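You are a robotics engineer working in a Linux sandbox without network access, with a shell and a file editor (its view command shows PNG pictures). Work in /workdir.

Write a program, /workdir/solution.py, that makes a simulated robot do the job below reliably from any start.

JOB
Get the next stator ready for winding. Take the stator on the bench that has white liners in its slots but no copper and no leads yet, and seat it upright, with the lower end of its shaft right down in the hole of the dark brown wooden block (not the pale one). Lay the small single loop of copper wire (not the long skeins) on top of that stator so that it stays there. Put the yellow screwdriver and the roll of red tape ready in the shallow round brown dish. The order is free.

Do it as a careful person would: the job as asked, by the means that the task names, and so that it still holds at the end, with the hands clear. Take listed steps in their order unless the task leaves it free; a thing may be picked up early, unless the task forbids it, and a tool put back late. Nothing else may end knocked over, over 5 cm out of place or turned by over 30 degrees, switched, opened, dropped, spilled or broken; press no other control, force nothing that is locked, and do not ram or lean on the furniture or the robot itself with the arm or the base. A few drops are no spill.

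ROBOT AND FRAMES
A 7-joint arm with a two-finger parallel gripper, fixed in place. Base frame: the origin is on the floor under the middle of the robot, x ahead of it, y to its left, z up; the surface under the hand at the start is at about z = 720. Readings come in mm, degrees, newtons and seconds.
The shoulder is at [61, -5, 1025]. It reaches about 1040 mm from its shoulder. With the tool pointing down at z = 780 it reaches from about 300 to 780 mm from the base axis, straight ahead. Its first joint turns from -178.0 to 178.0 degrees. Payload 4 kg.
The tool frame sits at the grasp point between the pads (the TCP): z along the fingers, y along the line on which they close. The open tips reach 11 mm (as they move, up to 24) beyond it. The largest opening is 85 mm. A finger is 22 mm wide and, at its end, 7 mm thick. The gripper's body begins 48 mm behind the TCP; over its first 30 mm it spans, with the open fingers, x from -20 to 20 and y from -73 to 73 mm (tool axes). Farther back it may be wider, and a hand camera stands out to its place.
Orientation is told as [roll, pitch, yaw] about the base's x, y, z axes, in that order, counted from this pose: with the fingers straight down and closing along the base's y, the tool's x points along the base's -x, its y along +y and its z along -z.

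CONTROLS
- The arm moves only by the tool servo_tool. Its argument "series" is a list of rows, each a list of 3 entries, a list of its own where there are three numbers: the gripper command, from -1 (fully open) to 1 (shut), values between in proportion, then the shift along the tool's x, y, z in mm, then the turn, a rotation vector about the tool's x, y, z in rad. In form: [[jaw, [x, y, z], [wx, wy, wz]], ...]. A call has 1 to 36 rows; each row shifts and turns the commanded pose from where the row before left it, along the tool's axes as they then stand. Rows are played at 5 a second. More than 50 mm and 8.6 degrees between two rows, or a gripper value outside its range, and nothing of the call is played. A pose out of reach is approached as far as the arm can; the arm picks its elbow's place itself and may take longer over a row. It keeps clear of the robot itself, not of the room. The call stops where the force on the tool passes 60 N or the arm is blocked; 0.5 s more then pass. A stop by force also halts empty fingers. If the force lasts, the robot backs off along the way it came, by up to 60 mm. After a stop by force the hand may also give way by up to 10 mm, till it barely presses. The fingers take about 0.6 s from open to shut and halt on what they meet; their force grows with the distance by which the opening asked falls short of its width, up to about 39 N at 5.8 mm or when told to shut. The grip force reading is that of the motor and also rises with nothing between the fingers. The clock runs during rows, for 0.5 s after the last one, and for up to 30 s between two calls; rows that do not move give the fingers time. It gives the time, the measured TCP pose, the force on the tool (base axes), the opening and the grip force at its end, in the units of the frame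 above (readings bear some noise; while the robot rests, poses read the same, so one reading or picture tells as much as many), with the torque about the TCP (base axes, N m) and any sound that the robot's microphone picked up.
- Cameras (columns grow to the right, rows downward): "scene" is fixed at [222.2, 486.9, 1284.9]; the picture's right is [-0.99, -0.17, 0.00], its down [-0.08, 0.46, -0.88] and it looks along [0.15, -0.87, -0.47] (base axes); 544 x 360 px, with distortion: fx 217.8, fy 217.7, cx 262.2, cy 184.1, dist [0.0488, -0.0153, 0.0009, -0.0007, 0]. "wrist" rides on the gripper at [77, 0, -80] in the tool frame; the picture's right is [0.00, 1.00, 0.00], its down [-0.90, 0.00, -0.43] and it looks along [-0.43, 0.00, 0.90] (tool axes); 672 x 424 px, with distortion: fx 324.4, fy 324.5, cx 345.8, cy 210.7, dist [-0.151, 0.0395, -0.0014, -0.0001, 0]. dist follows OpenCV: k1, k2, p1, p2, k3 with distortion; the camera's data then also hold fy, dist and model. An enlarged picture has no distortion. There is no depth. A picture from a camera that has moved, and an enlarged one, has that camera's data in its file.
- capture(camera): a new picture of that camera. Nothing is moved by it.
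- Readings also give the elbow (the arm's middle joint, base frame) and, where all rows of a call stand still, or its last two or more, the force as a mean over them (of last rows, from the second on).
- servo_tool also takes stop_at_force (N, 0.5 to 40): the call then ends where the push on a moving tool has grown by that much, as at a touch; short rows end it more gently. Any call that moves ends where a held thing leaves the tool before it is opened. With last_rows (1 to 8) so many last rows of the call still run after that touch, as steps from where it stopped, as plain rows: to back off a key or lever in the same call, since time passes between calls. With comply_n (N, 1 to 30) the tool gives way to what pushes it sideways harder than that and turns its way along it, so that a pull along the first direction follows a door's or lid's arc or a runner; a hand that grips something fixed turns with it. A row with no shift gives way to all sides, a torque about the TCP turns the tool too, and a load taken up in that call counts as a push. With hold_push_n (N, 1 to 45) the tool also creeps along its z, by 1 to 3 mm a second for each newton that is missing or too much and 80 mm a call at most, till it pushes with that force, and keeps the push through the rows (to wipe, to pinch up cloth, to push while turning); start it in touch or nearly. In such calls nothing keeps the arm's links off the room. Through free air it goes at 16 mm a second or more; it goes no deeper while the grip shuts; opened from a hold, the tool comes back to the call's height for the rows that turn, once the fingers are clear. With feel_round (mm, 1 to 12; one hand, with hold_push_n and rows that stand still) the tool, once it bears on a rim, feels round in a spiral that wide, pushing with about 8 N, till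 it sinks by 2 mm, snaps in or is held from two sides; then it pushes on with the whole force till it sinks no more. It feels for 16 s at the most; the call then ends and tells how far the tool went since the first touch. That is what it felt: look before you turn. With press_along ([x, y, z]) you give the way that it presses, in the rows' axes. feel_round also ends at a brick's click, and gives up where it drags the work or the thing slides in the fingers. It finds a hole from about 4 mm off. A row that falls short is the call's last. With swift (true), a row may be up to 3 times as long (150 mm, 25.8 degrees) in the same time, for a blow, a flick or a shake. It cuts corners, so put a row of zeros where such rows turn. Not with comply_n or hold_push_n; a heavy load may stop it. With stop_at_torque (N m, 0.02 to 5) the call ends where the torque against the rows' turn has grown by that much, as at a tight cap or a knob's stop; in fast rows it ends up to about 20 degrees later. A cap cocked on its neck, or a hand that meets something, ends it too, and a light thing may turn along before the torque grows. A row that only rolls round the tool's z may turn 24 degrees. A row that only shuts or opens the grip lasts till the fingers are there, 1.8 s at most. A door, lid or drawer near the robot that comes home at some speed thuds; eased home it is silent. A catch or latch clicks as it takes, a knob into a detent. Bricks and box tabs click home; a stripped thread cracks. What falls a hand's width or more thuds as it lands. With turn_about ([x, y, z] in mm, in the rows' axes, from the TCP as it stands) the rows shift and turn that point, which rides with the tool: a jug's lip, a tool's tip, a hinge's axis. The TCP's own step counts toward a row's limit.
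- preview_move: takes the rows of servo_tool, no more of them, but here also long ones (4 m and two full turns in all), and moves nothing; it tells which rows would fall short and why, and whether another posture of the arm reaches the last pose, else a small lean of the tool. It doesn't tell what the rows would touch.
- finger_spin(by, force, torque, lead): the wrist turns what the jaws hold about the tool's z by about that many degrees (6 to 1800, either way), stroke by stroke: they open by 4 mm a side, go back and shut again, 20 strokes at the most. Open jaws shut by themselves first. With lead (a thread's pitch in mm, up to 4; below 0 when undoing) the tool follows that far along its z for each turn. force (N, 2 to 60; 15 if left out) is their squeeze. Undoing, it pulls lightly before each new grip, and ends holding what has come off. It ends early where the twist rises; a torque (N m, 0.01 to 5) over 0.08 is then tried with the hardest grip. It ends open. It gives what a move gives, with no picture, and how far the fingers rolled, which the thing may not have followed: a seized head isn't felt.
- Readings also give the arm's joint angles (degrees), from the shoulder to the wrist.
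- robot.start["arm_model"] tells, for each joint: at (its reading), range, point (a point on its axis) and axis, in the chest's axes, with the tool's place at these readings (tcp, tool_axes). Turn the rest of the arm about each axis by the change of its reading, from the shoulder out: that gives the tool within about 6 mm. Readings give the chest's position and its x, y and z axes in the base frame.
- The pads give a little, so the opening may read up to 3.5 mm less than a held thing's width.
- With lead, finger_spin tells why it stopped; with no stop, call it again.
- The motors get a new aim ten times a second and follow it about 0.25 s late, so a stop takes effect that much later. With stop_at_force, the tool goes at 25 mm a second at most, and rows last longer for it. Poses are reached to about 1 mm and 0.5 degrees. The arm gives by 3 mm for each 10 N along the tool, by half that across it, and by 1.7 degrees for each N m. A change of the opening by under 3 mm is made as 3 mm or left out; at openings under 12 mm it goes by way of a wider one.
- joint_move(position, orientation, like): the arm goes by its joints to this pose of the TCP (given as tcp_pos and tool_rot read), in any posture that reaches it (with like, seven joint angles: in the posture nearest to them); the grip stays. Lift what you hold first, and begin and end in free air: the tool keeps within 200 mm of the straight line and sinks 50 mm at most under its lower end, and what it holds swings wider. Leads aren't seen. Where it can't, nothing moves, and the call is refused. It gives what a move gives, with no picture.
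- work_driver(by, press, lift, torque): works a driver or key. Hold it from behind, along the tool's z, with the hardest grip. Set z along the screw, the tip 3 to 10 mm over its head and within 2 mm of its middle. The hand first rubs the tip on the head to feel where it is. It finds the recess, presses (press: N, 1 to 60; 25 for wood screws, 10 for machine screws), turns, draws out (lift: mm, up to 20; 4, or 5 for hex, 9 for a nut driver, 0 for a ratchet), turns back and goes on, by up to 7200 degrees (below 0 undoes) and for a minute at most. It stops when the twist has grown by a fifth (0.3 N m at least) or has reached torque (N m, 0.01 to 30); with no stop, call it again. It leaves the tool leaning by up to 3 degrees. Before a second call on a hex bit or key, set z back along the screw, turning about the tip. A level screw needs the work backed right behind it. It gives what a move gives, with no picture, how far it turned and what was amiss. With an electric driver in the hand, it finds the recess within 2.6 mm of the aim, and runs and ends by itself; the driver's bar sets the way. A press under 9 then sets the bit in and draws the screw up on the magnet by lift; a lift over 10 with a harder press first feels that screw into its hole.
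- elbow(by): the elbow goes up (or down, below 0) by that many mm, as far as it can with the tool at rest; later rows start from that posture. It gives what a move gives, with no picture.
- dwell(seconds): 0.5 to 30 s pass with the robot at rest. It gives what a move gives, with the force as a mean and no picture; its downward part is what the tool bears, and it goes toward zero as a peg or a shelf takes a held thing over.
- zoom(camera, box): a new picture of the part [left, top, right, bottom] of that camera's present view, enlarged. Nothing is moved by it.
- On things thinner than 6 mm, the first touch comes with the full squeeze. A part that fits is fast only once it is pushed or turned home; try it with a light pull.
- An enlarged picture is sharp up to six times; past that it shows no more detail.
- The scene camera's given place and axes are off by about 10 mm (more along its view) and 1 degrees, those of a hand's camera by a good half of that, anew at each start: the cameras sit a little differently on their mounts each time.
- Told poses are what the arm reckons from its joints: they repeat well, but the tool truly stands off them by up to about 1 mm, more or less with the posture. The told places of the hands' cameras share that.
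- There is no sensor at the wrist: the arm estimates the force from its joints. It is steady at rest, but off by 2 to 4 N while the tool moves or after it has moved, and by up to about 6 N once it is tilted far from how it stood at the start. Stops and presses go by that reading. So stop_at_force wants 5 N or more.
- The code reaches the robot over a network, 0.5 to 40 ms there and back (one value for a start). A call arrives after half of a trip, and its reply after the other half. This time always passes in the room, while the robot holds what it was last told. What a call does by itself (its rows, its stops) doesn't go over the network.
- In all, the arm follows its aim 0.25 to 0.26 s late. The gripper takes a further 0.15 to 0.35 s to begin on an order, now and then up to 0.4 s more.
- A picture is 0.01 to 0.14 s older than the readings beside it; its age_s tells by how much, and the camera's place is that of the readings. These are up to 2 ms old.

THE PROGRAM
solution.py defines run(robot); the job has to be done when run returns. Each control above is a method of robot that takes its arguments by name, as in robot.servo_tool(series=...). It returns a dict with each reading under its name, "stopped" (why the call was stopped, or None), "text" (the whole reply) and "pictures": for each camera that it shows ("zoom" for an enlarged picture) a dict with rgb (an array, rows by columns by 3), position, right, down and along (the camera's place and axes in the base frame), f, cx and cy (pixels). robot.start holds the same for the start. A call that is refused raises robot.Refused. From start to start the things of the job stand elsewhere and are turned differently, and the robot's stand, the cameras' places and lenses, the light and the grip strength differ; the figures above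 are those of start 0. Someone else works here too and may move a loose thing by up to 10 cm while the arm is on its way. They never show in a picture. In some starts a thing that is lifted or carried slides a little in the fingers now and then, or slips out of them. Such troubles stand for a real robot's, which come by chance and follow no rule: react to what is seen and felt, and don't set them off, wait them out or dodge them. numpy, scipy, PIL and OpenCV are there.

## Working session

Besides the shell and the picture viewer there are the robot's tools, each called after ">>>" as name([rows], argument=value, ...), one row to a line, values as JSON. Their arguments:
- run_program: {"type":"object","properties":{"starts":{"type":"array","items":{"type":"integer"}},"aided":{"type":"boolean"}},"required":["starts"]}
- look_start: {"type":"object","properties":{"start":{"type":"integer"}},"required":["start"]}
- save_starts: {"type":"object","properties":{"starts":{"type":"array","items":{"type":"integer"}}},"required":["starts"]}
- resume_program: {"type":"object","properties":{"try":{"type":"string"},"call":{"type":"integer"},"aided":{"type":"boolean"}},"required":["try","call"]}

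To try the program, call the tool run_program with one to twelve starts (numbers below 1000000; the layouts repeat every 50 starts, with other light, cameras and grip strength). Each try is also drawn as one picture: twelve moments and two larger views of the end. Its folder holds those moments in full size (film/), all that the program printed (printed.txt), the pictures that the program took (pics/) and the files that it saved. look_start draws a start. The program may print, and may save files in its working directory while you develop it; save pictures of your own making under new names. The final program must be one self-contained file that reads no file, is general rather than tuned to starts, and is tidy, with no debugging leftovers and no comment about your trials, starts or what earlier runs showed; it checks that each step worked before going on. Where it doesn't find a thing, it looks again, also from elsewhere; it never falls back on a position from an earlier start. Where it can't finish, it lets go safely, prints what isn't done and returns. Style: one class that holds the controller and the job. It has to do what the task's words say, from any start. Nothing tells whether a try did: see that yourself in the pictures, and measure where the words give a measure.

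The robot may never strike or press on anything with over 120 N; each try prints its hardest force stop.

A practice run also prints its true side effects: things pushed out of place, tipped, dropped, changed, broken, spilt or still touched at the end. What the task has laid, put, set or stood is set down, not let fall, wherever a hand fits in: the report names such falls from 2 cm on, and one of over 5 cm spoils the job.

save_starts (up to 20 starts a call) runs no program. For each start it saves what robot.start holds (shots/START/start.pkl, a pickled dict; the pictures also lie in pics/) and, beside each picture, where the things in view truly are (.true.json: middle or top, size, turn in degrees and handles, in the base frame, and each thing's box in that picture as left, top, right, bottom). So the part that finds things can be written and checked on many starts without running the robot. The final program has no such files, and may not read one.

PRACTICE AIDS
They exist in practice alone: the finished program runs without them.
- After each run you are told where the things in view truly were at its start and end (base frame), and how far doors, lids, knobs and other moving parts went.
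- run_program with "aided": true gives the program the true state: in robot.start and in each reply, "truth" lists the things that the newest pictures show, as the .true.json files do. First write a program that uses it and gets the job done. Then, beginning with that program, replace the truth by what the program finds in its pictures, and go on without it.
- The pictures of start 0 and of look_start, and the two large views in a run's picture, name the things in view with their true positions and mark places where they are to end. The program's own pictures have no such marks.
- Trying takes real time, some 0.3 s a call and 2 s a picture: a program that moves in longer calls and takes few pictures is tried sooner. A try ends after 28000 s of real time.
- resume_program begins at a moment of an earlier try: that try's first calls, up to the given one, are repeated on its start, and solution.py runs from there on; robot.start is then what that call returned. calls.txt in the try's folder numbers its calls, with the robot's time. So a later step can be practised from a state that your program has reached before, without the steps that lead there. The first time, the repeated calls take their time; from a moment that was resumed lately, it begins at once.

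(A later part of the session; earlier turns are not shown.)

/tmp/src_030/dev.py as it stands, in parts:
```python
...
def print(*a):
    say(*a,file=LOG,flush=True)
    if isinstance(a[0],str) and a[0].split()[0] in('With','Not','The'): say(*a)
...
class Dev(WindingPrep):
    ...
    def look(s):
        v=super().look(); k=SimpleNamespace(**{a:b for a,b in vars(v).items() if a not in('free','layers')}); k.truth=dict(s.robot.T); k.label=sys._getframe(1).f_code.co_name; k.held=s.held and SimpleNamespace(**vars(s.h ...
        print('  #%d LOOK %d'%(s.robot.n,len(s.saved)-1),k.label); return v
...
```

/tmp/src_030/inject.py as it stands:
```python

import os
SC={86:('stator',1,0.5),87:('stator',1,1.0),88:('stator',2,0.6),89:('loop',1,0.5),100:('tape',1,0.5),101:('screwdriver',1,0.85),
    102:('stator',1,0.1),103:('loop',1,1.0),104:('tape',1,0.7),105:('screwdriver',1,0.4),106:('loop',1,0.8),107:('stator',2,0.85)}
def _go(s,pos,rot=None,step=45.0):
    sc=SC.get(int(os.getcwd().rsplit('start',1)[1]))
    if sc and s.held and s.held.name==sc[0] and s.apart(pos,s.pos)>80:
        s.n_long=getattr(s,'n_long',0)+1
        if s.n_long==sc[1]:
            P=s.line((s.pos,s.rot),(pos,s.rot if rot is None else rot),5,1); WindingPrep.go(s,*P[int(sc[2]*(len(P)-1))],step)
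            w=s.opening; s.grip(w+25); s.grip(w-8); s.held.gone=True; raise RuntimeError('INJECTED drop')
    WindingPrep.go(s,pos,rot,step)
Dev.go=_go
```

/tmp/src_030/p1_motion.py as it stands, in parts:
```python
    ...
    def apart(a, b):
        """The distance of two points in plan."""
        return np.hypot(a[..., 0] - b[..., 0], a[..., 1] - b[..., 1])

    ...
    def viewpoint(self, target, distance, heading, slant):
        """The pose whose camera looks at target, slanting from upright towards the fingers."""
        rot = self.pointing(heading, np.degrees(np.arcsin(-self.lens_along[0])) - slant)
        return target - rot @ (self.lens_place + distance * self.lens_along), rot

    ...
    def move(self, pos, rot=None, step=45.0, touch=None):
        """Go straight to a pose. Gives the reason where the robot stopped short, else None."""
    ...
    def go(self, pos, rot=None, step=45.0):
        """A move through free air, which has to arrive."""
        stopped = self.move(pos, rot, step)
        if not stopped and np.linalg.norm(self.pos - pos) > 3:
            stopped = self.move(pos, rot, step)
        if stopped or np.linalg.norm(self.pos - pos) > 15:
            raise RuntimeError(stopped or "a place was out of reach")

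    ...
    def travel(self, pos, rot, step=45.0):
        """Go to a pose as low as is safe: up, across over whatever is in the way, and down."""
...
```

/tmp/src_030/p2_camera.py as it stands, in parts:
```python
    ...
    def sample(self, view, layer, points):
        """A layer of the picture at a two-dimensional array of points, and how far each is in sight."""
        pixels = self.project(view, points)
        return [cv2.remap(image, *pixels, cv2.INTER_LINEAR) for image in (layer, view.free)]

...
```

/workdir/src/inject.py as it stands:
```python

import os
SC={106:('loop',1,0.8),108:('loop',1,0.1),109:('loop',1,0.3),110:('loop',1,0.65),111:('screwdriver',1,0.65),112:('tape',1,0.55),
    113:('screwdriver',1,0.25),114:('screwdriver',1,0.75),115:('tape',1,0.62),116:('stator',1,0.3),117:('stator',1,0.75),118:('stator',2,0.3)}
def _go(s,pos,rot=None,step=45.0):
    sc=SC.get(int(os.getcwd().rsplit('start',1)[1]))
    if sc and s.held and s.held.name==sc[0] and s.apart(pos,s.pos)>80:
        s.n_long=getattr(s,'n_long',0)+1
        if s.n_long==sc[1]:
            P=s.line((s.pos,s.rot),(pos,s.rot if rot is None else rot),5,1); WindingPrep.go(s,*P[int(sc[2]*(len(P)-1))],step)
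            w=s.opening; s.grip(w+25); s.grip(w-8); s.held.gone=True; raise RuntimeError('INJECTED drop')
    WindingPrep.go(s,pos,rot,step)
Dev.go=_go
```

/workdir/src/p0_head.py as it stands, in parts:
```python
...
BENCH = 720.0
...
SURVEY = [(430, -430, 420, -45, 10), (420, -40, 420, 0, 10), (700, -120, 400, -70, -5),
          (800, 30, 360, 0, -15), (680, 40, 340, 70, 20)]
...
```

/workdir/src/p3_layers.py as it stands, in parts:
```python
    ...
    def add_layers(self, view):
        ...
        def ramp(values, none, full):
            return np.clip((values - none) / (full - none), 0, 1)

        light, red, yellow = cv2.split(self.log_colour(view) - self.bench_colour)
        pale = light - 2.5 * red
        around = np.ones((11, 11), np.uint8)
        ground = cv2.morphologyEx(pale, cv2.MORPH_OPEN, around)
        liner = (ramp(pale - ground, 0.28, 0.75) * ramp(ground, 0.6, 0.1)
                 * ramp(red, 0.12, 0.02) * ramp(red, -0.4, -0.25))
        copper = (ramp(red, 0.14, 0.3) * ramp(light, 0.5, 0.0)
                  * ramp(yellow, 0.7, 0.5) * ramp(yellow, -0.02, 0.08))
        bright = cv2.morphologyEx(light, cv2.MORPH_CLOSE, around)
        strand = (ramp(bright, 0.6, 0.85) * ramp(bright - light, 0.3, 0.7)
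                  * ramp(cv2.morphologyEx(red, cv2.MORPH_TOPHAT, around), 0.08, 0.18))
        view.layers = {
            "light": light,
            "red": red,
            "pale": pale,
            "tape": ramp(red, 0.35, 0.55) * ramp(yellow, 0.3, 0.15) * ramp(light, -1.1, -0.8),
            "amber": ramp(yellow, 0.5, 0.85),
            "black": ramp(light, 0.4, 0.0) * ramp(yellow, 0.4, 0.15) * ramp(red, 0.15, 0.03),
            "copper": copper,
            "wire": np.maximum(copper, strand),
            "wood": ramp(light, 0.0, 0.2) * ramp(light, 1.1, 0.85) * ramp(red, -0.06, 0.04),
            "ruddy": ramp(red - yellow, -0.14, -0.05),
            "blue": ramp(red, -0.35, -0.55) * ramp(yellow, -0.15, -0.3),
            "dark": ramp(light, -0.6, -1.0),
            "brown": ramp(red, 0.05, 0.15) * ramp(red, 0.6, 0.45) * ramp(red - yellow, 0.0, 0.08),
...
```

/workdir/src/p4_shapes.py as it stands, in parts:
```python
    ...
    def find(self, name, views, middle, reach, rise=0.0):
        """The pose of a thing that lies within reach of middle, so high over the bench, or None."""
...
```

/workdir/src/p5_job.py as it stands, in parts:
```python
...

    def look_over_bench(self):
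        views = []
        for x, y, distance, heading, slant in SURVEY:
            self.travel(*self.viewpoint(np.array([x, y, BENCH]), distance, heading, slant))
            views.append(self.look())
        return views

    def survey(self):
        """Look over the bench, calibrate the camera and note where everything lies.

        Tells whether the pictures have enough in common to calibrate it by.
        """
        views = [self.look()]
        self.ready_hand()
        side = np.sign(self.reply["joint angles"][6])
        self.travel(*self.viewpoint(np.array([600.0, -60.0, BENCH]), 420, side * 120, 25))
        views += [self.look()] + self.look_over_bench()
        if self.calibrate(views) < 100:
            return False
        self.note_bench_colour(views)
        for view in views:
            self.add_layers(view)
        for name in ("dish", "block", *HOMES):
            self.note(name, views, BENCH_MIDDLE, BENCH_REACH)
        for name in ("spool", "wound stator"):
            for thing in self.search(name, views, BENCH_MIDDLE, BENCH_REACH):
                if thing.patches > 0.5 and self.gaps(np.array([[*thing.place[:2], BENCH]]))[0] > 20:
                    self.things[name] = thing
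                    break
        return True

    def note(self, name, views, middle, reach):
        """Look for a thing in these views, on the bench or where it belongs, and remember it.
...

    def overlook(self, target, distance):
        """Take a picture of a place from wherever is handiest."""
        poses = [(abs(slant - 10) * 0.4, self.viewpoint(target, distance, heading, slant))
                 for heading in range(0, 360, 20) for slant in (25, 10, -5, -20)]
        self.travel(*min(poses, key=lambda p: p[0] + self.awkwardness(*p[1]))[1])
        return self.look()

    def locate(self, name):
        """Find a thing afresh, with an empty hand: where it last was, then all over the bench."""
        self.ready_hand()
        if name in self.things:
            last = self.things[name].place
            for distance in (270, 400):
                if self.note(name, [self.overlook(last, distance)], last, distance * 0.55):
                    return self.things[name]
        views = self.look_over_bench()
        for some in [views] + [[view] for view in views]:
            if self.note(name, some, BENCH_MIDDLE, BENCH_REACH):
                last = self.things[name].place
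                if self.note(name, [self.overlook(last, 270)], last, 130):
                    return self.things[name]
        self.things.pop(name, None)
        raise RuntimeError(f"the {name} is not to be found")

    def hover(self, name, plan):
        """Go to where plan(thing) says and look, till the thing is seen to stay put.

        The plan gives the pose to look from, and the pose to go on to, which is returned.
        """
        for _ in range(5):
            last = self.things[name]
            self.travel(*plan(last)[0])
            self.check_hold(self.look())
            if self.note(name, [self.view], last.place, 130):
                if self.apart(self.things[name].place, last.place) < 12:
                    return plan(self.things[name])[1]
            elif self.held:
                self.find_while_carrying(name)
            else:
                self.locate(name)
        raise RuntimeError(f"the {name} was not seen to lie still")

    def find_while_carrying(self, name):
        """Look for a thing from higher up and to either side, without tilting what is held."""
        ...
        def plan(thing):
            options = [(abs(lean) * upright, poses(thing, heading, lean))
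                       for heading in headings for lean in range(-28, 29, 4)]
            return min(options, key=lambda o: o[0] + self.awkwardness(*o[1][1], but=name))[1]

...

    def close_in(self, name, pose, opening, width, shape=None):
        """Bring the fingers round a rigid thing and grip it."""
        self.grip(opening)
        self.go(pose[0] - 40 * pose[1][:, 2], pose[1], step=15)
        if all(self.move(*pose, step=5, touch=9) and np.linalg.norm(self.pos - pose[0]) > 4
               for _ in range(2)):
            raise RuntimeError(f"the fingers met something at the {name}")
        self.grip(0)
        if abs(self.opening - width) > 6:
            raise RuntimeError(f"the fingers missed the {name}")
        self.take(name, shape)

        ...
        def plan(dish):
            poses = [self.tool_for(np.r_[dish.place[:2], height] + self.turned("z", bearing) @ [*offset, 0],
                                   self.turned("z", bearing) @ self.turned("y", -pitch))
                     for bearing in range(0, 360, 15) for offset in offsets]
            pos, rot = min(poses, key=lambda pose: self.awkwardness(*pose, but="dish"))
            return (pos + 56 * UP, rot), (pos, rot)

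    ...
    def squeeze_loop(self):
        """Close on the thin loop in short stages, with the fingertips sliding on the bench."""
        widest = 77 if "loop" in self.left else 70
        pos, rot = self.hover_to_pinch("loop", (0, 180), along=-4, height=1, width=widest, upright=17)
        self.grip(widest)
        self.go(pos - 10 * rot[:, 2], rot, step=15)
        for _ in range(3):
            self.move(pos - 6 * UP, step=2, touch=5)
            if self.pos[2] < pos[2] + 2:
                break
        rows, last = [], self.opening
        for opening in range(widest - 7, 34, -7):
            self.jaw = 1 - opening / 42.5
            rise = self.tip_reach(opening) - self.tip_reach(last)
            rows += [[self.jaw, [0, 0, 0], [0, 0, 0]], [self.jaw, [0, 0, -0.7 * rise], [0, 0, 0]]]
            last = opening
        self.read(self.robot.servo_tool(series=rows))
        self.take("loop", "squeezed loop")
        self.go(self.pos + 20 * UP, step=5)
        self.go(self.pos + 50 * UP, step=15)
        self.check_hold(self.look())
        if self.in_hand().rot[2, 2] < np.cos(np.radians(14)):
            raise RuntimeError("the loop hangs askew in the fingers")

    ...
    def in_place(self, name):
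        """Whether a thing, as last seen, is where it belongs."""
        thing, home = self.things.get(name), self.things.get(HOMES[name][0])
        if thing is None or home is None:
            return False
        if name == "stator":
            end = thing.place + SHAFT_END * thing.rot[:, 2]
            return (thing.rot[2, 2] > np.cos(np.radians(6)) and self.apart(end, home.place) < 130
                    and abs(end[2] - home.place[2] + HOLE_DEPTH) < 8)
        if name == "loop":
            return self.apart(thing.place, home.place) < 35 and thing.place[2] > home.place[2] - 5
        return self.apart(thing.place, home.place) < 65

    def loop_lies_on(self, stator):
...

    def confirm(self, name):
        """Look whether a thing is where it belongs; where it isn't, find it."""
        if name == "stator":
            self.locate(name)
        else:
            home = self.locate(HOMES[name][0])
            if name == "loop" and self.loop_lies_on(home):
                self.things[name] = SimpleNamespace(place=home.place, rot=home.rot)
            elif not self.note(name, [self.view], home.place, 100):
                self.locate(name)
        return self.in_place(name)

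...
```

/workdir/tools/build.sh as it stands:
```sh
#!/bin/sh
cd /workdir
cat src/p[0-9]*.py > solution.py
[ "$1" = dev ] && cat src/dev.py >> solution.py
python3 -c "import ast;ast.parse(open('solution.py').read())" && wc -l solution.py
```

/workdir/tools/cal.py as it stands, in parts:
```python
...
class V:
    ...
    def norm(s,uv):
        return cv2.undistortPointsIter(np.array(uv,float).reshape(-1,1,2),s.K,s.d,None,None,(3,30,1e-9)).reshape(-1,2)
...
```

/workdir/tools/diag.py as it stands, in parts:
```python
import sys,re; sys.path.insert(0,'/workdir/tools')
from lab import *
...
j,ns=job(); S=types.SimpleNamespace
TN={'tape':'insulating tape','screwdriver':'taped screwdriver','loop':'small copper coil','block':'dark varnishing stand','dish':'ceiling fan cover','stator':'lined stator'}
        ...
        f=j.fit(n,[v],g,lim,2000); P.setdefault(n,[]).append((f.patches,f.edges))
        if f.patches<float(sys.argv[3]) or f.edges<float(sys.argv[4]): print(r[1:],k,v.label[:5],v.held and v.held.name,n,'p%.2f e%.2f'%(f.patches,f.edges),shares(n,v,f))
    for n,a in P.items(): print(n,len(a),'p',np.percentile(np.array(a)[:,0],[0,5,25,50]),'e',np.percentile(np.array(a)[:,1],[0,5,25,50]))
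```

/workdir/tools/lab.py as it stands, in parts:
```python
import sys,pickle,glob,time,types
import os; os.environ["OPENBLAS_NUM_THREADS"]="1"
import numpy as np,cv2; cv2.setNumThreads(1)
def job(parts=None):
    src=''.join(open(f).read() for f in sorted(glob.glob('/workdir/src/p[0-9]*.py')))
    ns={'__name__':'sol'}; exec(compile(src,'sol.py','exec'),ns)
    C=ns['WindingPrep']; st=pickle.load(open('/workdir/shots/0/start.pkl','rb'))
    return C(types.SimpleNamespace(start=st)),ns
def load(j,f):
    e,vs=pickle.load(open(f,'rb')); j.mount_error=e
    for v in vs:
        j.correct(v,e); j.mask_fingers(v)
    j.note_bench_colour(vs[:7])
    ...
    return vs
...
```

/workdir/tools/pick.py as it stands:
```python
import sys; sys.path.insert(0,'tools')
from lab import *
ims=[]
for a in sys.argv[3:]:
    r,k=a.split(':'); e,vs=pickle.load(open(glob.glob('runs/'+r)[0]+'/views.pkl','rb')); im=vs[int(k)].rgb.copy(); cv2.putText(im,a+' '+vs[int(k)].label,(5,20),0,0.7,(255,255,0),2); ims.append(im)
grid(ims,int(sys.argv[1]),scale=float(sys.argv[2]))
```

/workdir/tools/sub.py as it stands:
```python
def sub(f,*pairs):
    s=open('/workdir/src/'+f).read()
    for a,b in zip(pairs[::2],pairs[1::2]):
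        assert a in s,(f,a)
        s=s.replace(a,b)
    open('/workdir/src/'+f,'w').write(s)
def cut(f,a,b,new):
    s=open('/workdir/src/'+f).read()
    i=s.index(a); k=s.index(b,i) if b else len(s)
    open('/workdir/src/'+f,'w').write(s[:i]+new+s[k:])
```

```bash
cd /workdir; python3 - <<'E'
import sys; sys.path.insert(0,'/workdir/tools')
from sub import *
sub('p3_layers.py','''            "tape": ramp(red, 0.35, 0.55) * ramp(yellow, 0.3, 0.15) * ramp(light, -1.1, -0.8),
''','''            "tape": np.maximum(tape, glaring_tape),
''','''        bright = cv2''','''        tape = ramp(red, 0.35, 0.55) * ramp(yellow, 0.3, 0.15) * ramp(light, -1.1, -0.8)
        glaring_tape = ramp(red - yellow, 0.22, 0.32) * ramp(light, 0.1, 0.25) * ramp(yellow, 0.06, 0.0)
        bright = cv2''')
cut('p5_job.py','    def look_over_bench(self):','    def survey(self):','')
sub('p5_job.py','''        views += [self.look()] + self.look_over_bench()
''','''        views.append(self.look())
        for x, y, distance, heading, slant in SURVEY:
            self.travel(*self.viewpoint(np.array([x, y, BENCH]), distance, heading, slant))
            views.append(self.look())
''','''    def overlook(self, target, distance):
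        """Take a picture of a place from wherever is handiest."""
        poses = [(abs(slant - 10) * 0.4, self.viewpoint(target, distance, heading, slant))
                 for heading in range(0, 360, 20) for slant in (25, 10, -5, -20)]
''','''    def overlook(self, target, distance, whim=0.0):
        """Take a picture of a place from wherever is handiest; with whim, from a new side each time."""
        poses = [(abs(slant - 10) * 0.4 + whim * self.random.random(),
                  self.viewpoint(target, distance, heading, slant))
                 for heading in range(0, 360, 20) for slant in (25, 10, -5, -20)]
''','''            for distance in (270, 400):
                if self.note(name, [self.overlook(last, distance)], last, distance * 0.55):
                    return self.things[name]
        views = self.look_over_bench()
''','''            for distance, whim in ((270, 0), (400, 80), (270, 80)):
                if self.note(name, [self.overlook(last, distance, whim)], last, distance * 0.55):
                    return self.things[name]
        views = [self.overlook(np.array([x, y, BENCH]), distance, 80) for x, y, distance, _, _ in SURVEY]
''','''                if self.note(name, [self.overlook(last, 270)], last, 130):
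''','''                if self.note(name, [self.overlook(last, 270, 80)], last, 130):
''','''        The plan gives the pose to look from, and the pose to go on to, which is returned.
        """
        for _ in range(5):
''','''        The plan gives the pose to look from, and the pose to go on to, which is returned.
        Where the thing doesn't show from there, it will do that it is seen unmoved from elsewhere.
        """
        unmoved = False
        for _ in range(5):
''','''            if self.note(name, [self.view], last.place, 130):
                if self.apart(self.things[name].place, last.place) < 12:
                    return plan(self.things[name])[1]
            elif self.held:
                self.find_while_carrying(name)
            else:
                self.locate(name)
''','''            known = self.note(name, [self.view], last.place, 130) or unmoved
            if not known:
                (self.find_while_carrying if self.held else self.locate)(name)
            unmoved = self.apart(self.things[name].place, last.place) < 12
            if known and unmoved:
                return plan(self.things[name])[1]
''','''    def close_in(self, name, pose, opening, width, shape=None):
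''','''    def reach_in(self, name, pos, rot):
        """Bring the fingers gently to a pose at a thing. A single stop may be a false alarm."""
        for _ in range(2):
            if not self.move(pos, rot, step=5, touch=9) or np.linalg.norm(self.pos - pos) < 4:
                return
        raise RuntimeError(f"the fingers met something at the {name}")

    def close_in(self, name, pose, opening, width, shape=None):
''','''        if all(self.move(*pose, step=5, touch=9) and np.linalg.norm(self.pos - pose[0]) > 4
               for _ in range(2)):
            raise RuntimeError(f"the fingers met something at the {name}")
''','''        self.reach_in(name, *pose)
''','''        self.go(pos - 10 * rot[:, 2], rot, step=15)
''','''        self.reach_in("loop", pos - 10 * rot[:, 2], rot)
''','''        return self.apart(thing.place, home.place) < 65
''','''        return self.apart(thing.place, home.place) < 75
''','''    def confirm(self, name):
''','''    def note_leaning_tape(self, dish):
        """Tape that leans on the dish's wall shows only as a patch of red. It is left as it is."""
        grid = self.plan(dish.place, 96, 2.0, dish.place[2])
        red, free = self.sample(self.view, self.view.layers["tape"], grid)
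        points = grid[(red * free > 0.5) & (self.apart(grid, dish.place) < 96)]
        if len(points) < 300:
            return False
        self.things["tape"] = SimpleNamespace(place=points.mean(axis=0), rot=np.eye(3))
        self.fallen.pop("tape", None)
        return True

    def confirm(self, name):
''','''            elif not self.note(name, [self.view], home.place, 100):
                self.locate(name)
''','''            elif not (self.note(name, [self.view], home.place, 100)
                      or name == "tape" and self.note_leaning_tape(home)):
                self.locate(name)
''')
E
cat > /tmp/t2.py <<'E'
import sys; sys.path.insert(0,'/workdir/tools')
from diag import *
def ld(r,n=60):
    e,vs=pickle.load(open('runs/%s/views.pkl'%r,'rb')); pickle.dump((e,vs[:n]),open('/tmp/v.pkl','wb')); j.things={}; return load(j,'/tmp/v.pkl')
vs=ld('034_start110',8); print(j.note('tape',vs[:7],ns['BENCH_MIDDLE'],500),j.things, j.find('tape',[vs[2]],ns['BENCH_MIDDLE'],500)); ims=[vs[2].layers['tape'],vs[7].layers['tape']]
for r in ['033_start104','034_start112','034_start110','034_start108','034_start109','034_start111','033_start107','033_start102','024_start60']:
    vs=ld(r,20); out=[]
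    for k,v in enumerate(vs):
        if v.label=='overlook' and j.note('dish',[v],np.array(v.truth[TN['dish']]['centre'],float),50):
            d=j.things['dish']; grid_=j.plan(d.place,96,2.0,760); red,free=j.sample(v,v.layers['tape'],grid_); p=grid_[(red*free>.5)&(j.apart(grid_,d.place)<96)]
            ok=j.note('tape',[v],d.place,100)
            out.append((k,len(p),len(p) and int(j.apart(p.mean(0),d.place)),ok and 'p%.2f e%.2f'%(j.things['tape'].patches,j.things['tape'].edges)))
            if len(out)==1 and len(ims)<6: ims.append(v.layers['tape'])
    print(r,out)
grid(ims,3,scale=0.6)
E
python3 /tmp/t2.py
```

```text
True {'tape': namespace(place=array([ 266.9 , -523.26,  739.  ]), rot=array([[1., 0., 0.],
       [0., 1., 0.],
       [0., 0., 1.]]), patches=np.float32(0.8377339), edges=np.float32(0.6070452))} namespace(place=array([ 266.81, -524.91,  739.  ]), rot=array([[1., 0., 0.],
       [0., 1., 0.],
       [0., 0., 1.]]), patches=np.float32(0.7247046), edges=np.float32(0.5273397))
033_start104 [(8, 494, 67, 'p0.86 e0.64'), (10, 394, 65, False), (11, 508, 67, False), (17, 515, 67, 'p0.88 e0.65'), (19, 369, 63, False)]
034_start112 [(8, 480, 59, 'p0.91 e0.63'), (9, 414, 58, 'p0.89 e0.64'), (10, 457, 60, 'p0.90 e0.61'), (16, 399, 58, 'p0.90 e0.70'), (17, 464, 59, 'p0.91 e0.62')]
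034_start110 [(7, 0, 0, False), (13, 0, 0, False), (19, 0, 0, False)]
034_start108 [(9, 403, 45, 'p0.91 e0.80'), (12, 397, 42, 'p0.91 e0.81'), (18, 280, 50, 'p0.82 e0.72')]
034_start109 [(9, 410, 46, 'p0.91 e0.81'), (12, 402, 45, 'p0.91 e0.81')]
034_start111 [(9, 390, 45, 'p0.91 e0.81'), (11, 396, 43, 'p0.91 e0.81'), (14, 394, 44, 'p0.91 e0.81'), (15, 376, 52, 'p0.91 e0.80'), (18, 397, 44, 'p0.91 e0.81')]
033_start107 [(9, 403, 45, 'p0.91 e0.80'), (12, 390, 43, 'p0.90 e0.78')]
033_start102 [(9, 395, 45, 'p0.91 e0.81'), (12, 394, 43, 'p0.91 e0.81'), (18, 0, 0, False)]
024_start60 [(9, 391, 46, 'p0.91 e0.79'), (12, 404, 44, 'p0.90 e0.80')]
```

View /workdir/view/a.png

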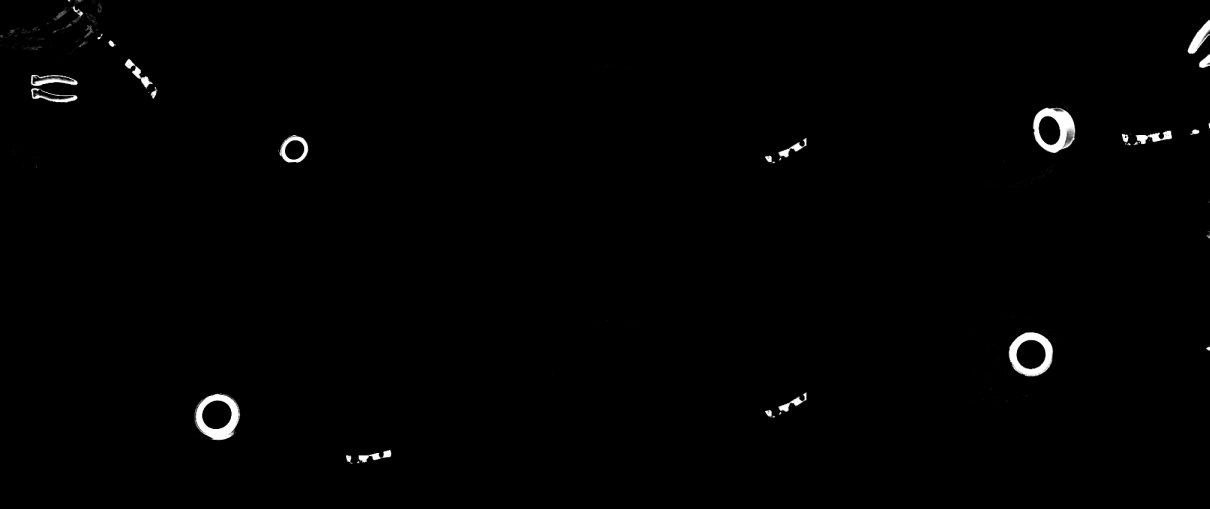

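```bash
cd /workdir; for r in 033_start104 034_start112; do grep -A26 'tape: INJECTED' runs/$r/log.txt | grep -v 'servo\|dwell\|truth [^i]' | cut -c1-150; done
```

```text
With the tape: INJECTED drop.
      truth insulating tape [439.0, -299.0, 755.0] -75.0 54
  #33 LOOK 8 overlook
NOTE dish (array([ 374.4, -292.2,  760. ]), 'yaw 0 tilt 0.0 p0.64 e0.53')
NOTE tape (array([ 434.6, -301.4,  749.4]), 'yaw -4 tilt 28.7 p0.87 e0.62')
CONFIRM tape True 
  #36 LOOK 9 hover
NOTE tape False
  #39 LOOK 10 overlook
NOTE tape False
  #41 LOOK 11 overlook
NOTE tape False
  #43 LOOK 12 look_over_bench
With the tape: INJECTED drop.
      truth insulating tape [338.0, -251.0, 751.0] -158.0 41
  #32 LOOK 8 overlook
NOTE dish (array([ 330.4, -193.8,  760. ]), 'yaw 0 tilt 0.0 p0.71 e0.64')
NOTE tape False
  #35 LOOK 9 overlook
NOTE tape False
  #37 LOOK 10 overlook
NOTE tape False
  #39 LOOK 11 look_over_bench
  #41 LOOK 12 look_over_bench
  #43 LOOK 13 look_over_bench
  #45 LOOK 14 look_over_bench
  #47 LOOK 15 look_over_bench
```

```bash
cd /workdir; grep -h -B1 'CONFIRM tape True' runs/0[23]*/log.txt | grep -o 'tilt [0-9.]*' | awk '{print $2}' | sort -n | awk '{a[NR]=$1} END{print NR,a[1],a[int(NR/2)],a[int(NR*.9)],a[NR-3],a[NR-2],a[NR-1],a[NR]}'; python3 - <<'E'
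import sys; sys.path.insert(0,'/workdir/tools')
from sub import *
sub('p5_job.py','''    def note_leaning_tape(self, dish):
        """Tape that leans on the dish's wall shows only as a patch of red. It is left as it is."""
''','''    def note_tape_in(self, dish):
        """Look for the tape in the dish. A roll that leans on the wall is left as it is."""
        if self.note("tape", [self.view], dish.place, 100):
            if self.things["tape"].rot[2, 2] > np.cos(np.radians(20)):
                return True
''','''            elif not (self.note(name, [self.view], home.place, 100)
                      or name == "tape" and self.note_leaning_tape(home)):
''','''            elif not (self.note_tape_in(home) if name == "tape"
                      else self.note(name, [self.view], home.place, 100)):
''')
E
tools/build.sh dev; cat src/inject.py >> solution.py; python3 -m pyflakes solution.py 2>/dev/null | head
```

```text
134 0.3 8.1 19.1 27.3 27.7 27.9 28.7
1159 solution.py
```

>>> run_program(starts=[110,112,113,114,116,117], aided=true)

```text
start 110: the program ran to its end; ended at 280 s after 142 calls; force stops 0; side effects: none; picture: runs/035_start110/film.png
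truly, at the start (base frame, mm): taped screwdriver middle [706.0, -168.0, 729.0], turned 21.0 degrees; ceiling fan cover middle [356.0, -192.0, 740.0], turned 116.0 degrees; insulating tape middle [265.0, -523.0, 729.0], turned 13.0 degrees; lined stator middle [909.0, 33.0, 776.0], turned -81.0 degrees; dark varnishing stand bore top [430.0, 80.0, 744.0], turned -90.0 degrees; small copper coil middle [714.0, -34.0, 723.0]; pliers handle middle [756.0, -221.0, 730.0], turned to -0.0 degrees (shut 0.0, open 32.0)
truly, at the end (base frame, mm): taped screwdriver middle [385.0, -205.0, 751.0], turned 15.0 degrees; ceiling fan cover middle [356.0, -192.0, 740.0], turned 116.0 degrees; insulating tape middle [368.0, -147.0, 736.0], turned 14.0 degrees; lined stator middle [432.0, 81.0, 802.0], turned 39.0 degrees; small copper coil middle [438.0, 85.0, 791.0]; stator bearing middle [432.0, 81.0, 799.0], turned to -0.1 degrees (shut 0.0, open 360.0); dark varnishing stand middle [430.0, 80.0, 742.0], turned -90.0 degrees; tool drawer middle [410.0, -101.0, 586.0], slid to 0.0 (shut 0.0, open 320.0); woven sack middle [757.0, -93.0, 721.0], its own corners [[538.0, 194.0, 721.0], [557.0, -378.0, 722.0], [981.0, -397.0, 721.0], [995.0, 214.0, 721.0]], 100% lying open; stator lead middle [827.0, -63.0, 825.0]
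truly, parts that move: pliers handle turns from 0 (shut) to 32 (open) degrees: -0 at the start, -0 to -0 on the way, 0 at the end; stator bearing turns from 0 (shut) to 360 (open) degrees: 0 at the start, -0.1 to 0 on the way, -0.1 at the end; tape drawer slides from 0 (shut) to 320 (open) mm: 0 at the start, 0 to 0 on the way, 0 at the end; tool drawer slides from 0 (shut) to 320 (open) mm: 0 at the start, 0 to 0 on the way, 0 at the end
With the loop: INJECTED drop.
The job is done.

start 112: the program ran to its end; ended at 476 s after 268 calls; force stops 0; side effects: insulating tape was let fall 4 cm into its place; picture: runs/035_start112/film.png
truly, at the start (base frame, mm): taped screwdriver middle [706.0, -168.0, 729.0], turned 21.0 degrees; ceiling fan cover middle [331.0, -193.0, 740.0], turned -60.0 degrees; insulating tape middle [325.0, -388.0, 729.0], turned -160.0 degrees; lined stator middle [909.0, 33.0, 776.0], turned -81.0 degrees; dark varnishing stand bore top [430.0, 80.0, 744.0], turned -90.0 degrees; small copper coil middle [714.0, -34.0, 723.0]; dark varnishing stand middle [430.0, 80.0, 742.0], turned -90.0 degrees
truly, at the end (base frame, mm): taped screwdriver middle [361.0, -204.0, 751.0], turned 15.0 degrees; ceiling fan cover middle [331.0, -193.0, 740.0], turned -60.0 degrees; insulating tape middle [323.0, -332.0, 751.0], turned 179.0 degrees; lined stator middle [431.0, 79.0, 802.0], turned 40.0 degrees; dark varnishing stand bore top [430.0, 80.0, 744.0], turned -90.0 degrees; small copper coil middle [433.0, 81.0, 795.0]; stator bearing middle [431.0, 79.0, 799.0], turned to 0.2 degrees (shut 0.0, open 360.0); dark varnishing stand middle [430.0, 80.0, 742.0], turned -90.0 degrees; tool drawer middle [410.0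, -101.0, 586.0], slid to 0.0 (shut 0.0, open 320.0); woven sack middle [757.0, -93.0, 721.0], its own corners [[538.0, 196.0, 721.0], [558.0, -380.0, 722.0], [982.0, -398.0, 721.0], [995.0, 216.0, 721.0]], 100% lying open; flowered oilcloth middle [761.0, -107.0, 720.0], its own corners [[549.0, 186.0, 720.0], [566.0, -407.0, 720.0], [978.0, -413.0, 720.0], [985.0, 194.0, 720.0]], 100% lying open
truly, parts that move: pliers handle turns from 0 (shut) to 32 (open) degrees: -0 at the start, -0 to -0 on the way, 0 at the end; stator bearing turns from 0 (shut) to 360 (open) degrees: 0 at the start, 0 to 0.2 on the way, 0.2 at the end; tape drawer slides from 0 (shut) to 320 (open) mm: 0 at the start, 0 to 0 on the way, 0 at the end; tool drawer slides from 0 (shut) to 320 (open) mm: 0 at the start, 0 to 0 on the way, 0 at the end
With the tape: INJECTED drop.
With the tape: the tape is not to be found.
With the tape: the tape is not to be found.
With the tape: the tape is not to be found.
With the tape: the tape is not to be found.
With the tape: the tape is not to be found.
With the tape: the tape is not to be found.
With the tape: the tape is not to be found.
With the tape: the tape is not to be found.
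With the tape: the tape is not to be found.
Not done: tape.

start 113: the program ran to its end; ended at 271 s after 145 calls; force stops 0; side effects: none; picture: runs/035_start113/film.png
truly, at the start (base frame, mm): taped screwdriver middle [706.0, -118.0, 729.0], turned 21.0 degrees; ceiling fan cover middle [322.0, -83.0, 740.0], turned -34.0 degrees; insulating tape middle [249.0, -290.0, 729.0], turned 147.0 degrees; lined stator middle [909.0, 83.0, 776.0], turned -81.0 degrees; dark varnishing stand bore top [430.0, 130.0, 744.0], turned -90.0 degrees; small copper coil middle [714.0, 16.0, 723.0]; dark varnishing stand middle [430.0, 130.0, 742.0], turned -90.0 degrees; stator lead middle [831.0, 14.0, 810.0]; stator lead middle [827.0, -13.0, 825.0]; stator lead middle [837.0, 19.0, 808.0]
truly, at the end (base frame, mm): taped screwdriver middle [292.0, -88.0, 751.0], turned -136.0 degrees; ceiling fan cover middle [322.0, -83.0, 740.0], turned -34.0 degrees; insulating tape middle [321.0, -128.0, 736.0], turned 163.0 degrees; lined stator middle [430.0, 130.0, 802.0], turned 41.0 degrees; small copper coil middle [432.0, 134.0, 791.0]; stator bearing middle [430.0, 130.0, 799.0], turned to 0.2 degrees (shut 0.0, open 360.0); dark varnishing stand middle [430.0, 130.0, 742.0], turned -90.0 degrees; tool drawer middle [410.0, -51.0, 586.0], slid to 0.0 (shut 0.0, open 320.0); woven sack middle [757.0, -43.0, 721.0], its own corners [[539.0, 246.0, 721.0], [558.0, -330.0, 722.0], [982.0, -348.0, 721.0], [995.0, 266.0, 721.0]], 100% lying open; flowered oilcloth middle [761.0, -57.0, 720.0], its own corners [[550.0, 235.0, 720.0], [566.0, -357.0, 720.0], [978.0, -363.0, 720.0], [985.0, 244.0, 720.0]], 100% lying open
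truly, parts that move: pliers handle turns from 0 (shut) to 32 (open) degrees: -0 at the start, -0 to -0 on the way, 0 at the end; stator bearing turns from 0 (shut) to 360 (open) degrees: 0 at the start, 0 to 0.3 on the way, 0.2 at the end; tool drawer slides from 0 (shut) to 320 (open) mm: 0 at the start, 0 to 0 on the way, 0 at the end
With the screwdriver: INJECTED drop.
The job is done.

start 114: the program ran to its end; ended at 283 s after 152 calls; force stops 0; side effects: none; picture: runs/035_start114/film.png
truly, at the start (base frame, mm): taped screwdriver middle [706.0, -168.0, 729.0], turned 21.0 degrees; ceiling fan cover middle [327.0, -163.0, 740.0], turned 4.0 degrees; insulating tape middle [284.0, -496.0, 729.0], turned -36.0 degrees; lined stator middle [909.0, 33.0, 776.0], turned -81.0 degrees; dark varnishing stand bore top [430.0, 80.0, 744.0], turned -90.0 degrees; small copper coil middle [714.0, -34.0, 723.0]; dark varnishing stand middle [430.0, 80.0, 742.0], turned -90.0 degrees; stator lead middle [827.0, -63.0, 825.0]; stator lead middle [831.0, -36.0, 810.0]; stator lead middle [837.0, -31.0, 808.0]
truly, at the end (base frame, mm): taped screwdriver middle [295.0, -159.0, 752.0], turned -152.0 degrees; ceiling fan cover middle [327.0, -163.0, 740.0], turned 4.0 degrees; insulating tape middle [315.0, -209.0, 736.0], turned -44.0 degrees; lined stator middle [430.0, 79.0, 802.0], turned 38.0 degrees; small copper coil middle [434.0, 81.0, 791.0]; stator bearing middle [430.0, 79.0, 799.0], turned to 0.0 degrees (shut 0.0, open 360.0); dark varnishing stand middle [430.0, 80.0, 742.0], turned -90.0 degrees; tool drawer middle [410.0, -101.0, 586.0], slid to 0.0 (shut 0.0, open 320.0); woven sack middle [757.0, -93.0,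 721.0], its own corners [[538.0, 196.0, 721.0], [558.0, -380.0, 722.0], [982.0, -398.0, 721.0], [995.0, 216.0, 721.0]], 100% lying open; stator lead middle [831.0, -36.0, 810.0]; stator lead middle [837.0, -31.0, 808.0]; flowered oilcloth middle [761.0, -107.0, 720.0], its own corners [[549.0, 185.0, 720.0], [566.0, -407.0, 720.0], [978.0, -413.0, 720.0], [985.0, 194.0, 720.0]], 100% lying open
truly, parts that move: pliers handle turns from 0 (shut) to 32 (open) degrees: -0 at the start, -0 to -0 on the way, 0 at the end; stator bearing turns from 0 (shut) to 360 (open) degrees: 0 at the start, 0 to 0 on the way, 0 at the end; tape drawer slides from 0 (shut) to 320 (open) mm: 0 at the start, 0 to 0 on the way, 0 at the end; tool drawer slides from 0 (shut) to 320 (open) mm: 0 at the start, 0 to 0 on the way, 0 at the end
With the tape: the fingers missed the tape.
With the screwdriver: stopped in row 8: the held thing left the tool; the commanded pose is now the measured one.
The job is done.

start 116: the program ran to its end; ended at 273 s after 139 calls; force stops 0; side effects: none; picture: runs/035_start116/film.png
truly, at the start (base frame, mm): taped screwdriver middle [706.0, -168.0, 729.0], turned 21.0 degrees; ceiling fan cover middle [359.0, -205.0, 740.0], turned 108.0 degrees; insulating tape middle [435.0, -499.0, 729.0], turned -62.0 degrees; lined stator middle [909.0, 33.0, 776.0], turned -81.0 degrees; dark varnishing stand bore top [430.0, 80.0, 744.0], turned -90.0 degrees; small copper coil middle [714.0, -34.0, 723.0]; dark varnishing stand middle [430.0, 80.0, 742.0], turned -90.0 degrees; stator lead middle [827.0, -63.0, 825.0]; stator lead middle [831.0, -36.0, 810.0]; woven sack middle [757.0, -93.0, 721.0], its own corners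 [[537.0, 196.0, 721.0], [558.0, -381.0, 722.0], [982.0, -398.0, 721.0], [995.0, 216.0, 721.0]], 100% lying open; stator lead middle [837.0, -31.0, 808.0]; flowered oilcloth middle [761.0, -107.0, 720.0], its own corners [[549.0, 186.0, 720.0], [566.0, -407.0, 720.0], [978.0, -413.0, 720.0], [985.0, 194.0, 720.0]], 100% lying open; half-wound stator middle [820.0, -68.0, 778.0], turned -91.0 degrees; pliers handle middle [756.0, -221.0, 730.0], turned to -0.0 degrees (shut 0.0, open 32.0); pliers middle [775.0, -236.0, 730.0], turned 38.0 degrees; tool drawer middle [410.0, -101.0, 586.0], slid to 0.0 (shut 0.0, open 320.0)
truly, at the end (base frame, mm): taped screwdriver middle [332.0, -194.0, 751.0], turned -165.0 degrees; ceiling fan cover middle [359.0, -205.0, 740.0], turned 108.0 degrees; insulating tape middle [346.0, -245.0, 733.0], turned -60.0 degrees; lined stator middle [431.0, 80.0, 802.0], turned -23.0 degrees; dark varnishing stand bore top [430.0, 80.0, 744.0], turned -90.0 degrees; small copper coil middle [435.0, 81.0, 791.0]; stator bearing middle [431.0, 80.0, 799.0], turned to -0.6 degrees (shut 0.0, open 360.0); dark varnishing stand middle [430.0, 80.0, 742.0], turned -90.0 degrees; tool drawer middle [410.0, -101.0, 586.0], slid to 0.0 (shut 0.0, open 320.0); woven sack middle [757.0, -94.0, 721.0], its own corners [[540.0, 195.0, 721.0], [558.0, -380.0, 722.0], [982.0, -398.0, 721.0], [995.0, 216.0, 721.0]], 100% lying open; stator lead middle [827.0, -63.0, 825.0]; stator lead middle [837.0, -31.0, 808.0]; flowered oilcloth middle [761.0, -107.0, 720.0], its own corners [[550.0, 185.0, 720.0], [566.0, -407.0, 720.0], [978.0, -413.0, 720.0], [985.0, 194.0, 720.0]], 100% lying open
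truly, parts that move: pliers handle turns from 0 (shut) to 32 (open) degrees: -0 at the start, -0 to -0 on the way, 0 at the end; tool drawer slides from 0 (shut) to 320 (open) mm: 0 at the start, 0 to 0 on the way, 0 at the end; stator bearing turns from 0 (shut) to 360 (open) degrees: 0 at the start, -0.6 to 0 on the way, -0.6 at the end; tape drawer slides from 0 (shut) to 320 (open) mm: 0 at the start, 0 to 0 on the way, 0 at the end
With the stator: INJECTED drop.
The job is done.

start 117: the program ran to its end; ended at 281 s after 142 calls; force stops 0; side effects: none; picture: runs/035_start117/film.png
truly, at the start (base frame, mm): taped screwdriver middle [706.0, -168.0, 729.0], turned 21.0 degrees; ceiling fan cover middle [364.0, -249.0, 740.0], turned 16.0 degrees; insulating tape middle [355.0, -531.0, 729.0], turned -32.0 degrees; lined stator middle [909.0, 33.0, 776.0], turned -81.0 degrees; dark varnishing stand bore top [430.0, 80.0, 744.0], turned -90.0 degrees; small copper coil middle [714.0, -34.0, 723.0]
truly, at the end (base frame, mm): taped screwdriver middle [392.0, -257.0, 751.0], turned 12.0 degrees; ceiling fan cover middle [364.0, -249.0, 740.0], turned 16.0 degrees; insulating tape middle [374.0, -209.0, 733.0], turned -34.0 degrees; lined stator middle [432.0, 80.0, 802.0], turned 135.0 degrees; small copper coil middle [435.0, 81.0, 794.0]; stator bearing middle [432.0, 80.0, 799.0], turned to 1.7 degrees (shut 0.0, open 360.0); dark varnishing stand middle [430.0, 80.0, 742.0], turned -90.0 degrees; tool drawer middle [410.0, -101.0, 586.0], slid to 0.0 (shut 0.0, open 320.0); woven sack middle [757.0, -93.0, 721.0], its own corners [[540.0, 195.0, 721.0], [558.0, -380.0, 722.0], [982.0, -397.0, 721.0], [995.0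, 214.0, 721.0]], 100% lying open; stator lead middle [831.0, -36.0, 810.0]; stator lead middle [837.0, -31.0, 808.0]
truly, parts that move: pliers handle turns from 0 (shut) to 32 (open) degrees: -0 at the start, -0 to -0 on the way, 0 at the end; stator bearing turns from 0 (shut) to 360 (open) degrees: 0 at the start, 0 to 1.8 on the way, 1.7 at the end; tape drawer slides from 0 (shut) to 320 (open) mm: 0 at the start, 0 to 0 on the way, 0 at the end; tool drawer slides from 0 (shut) to 320 (open) mm: 0 at the start, 0 to 0 on the way, 0 at the end
With the stator: INJECTED drop.
The job is done.
```

```bash
cd /workdir; python3 tools/pick.py 2 0.7 035_start112:8 035_start112:9; tools/build.sh dev
```

```text
1159 solution.py
```

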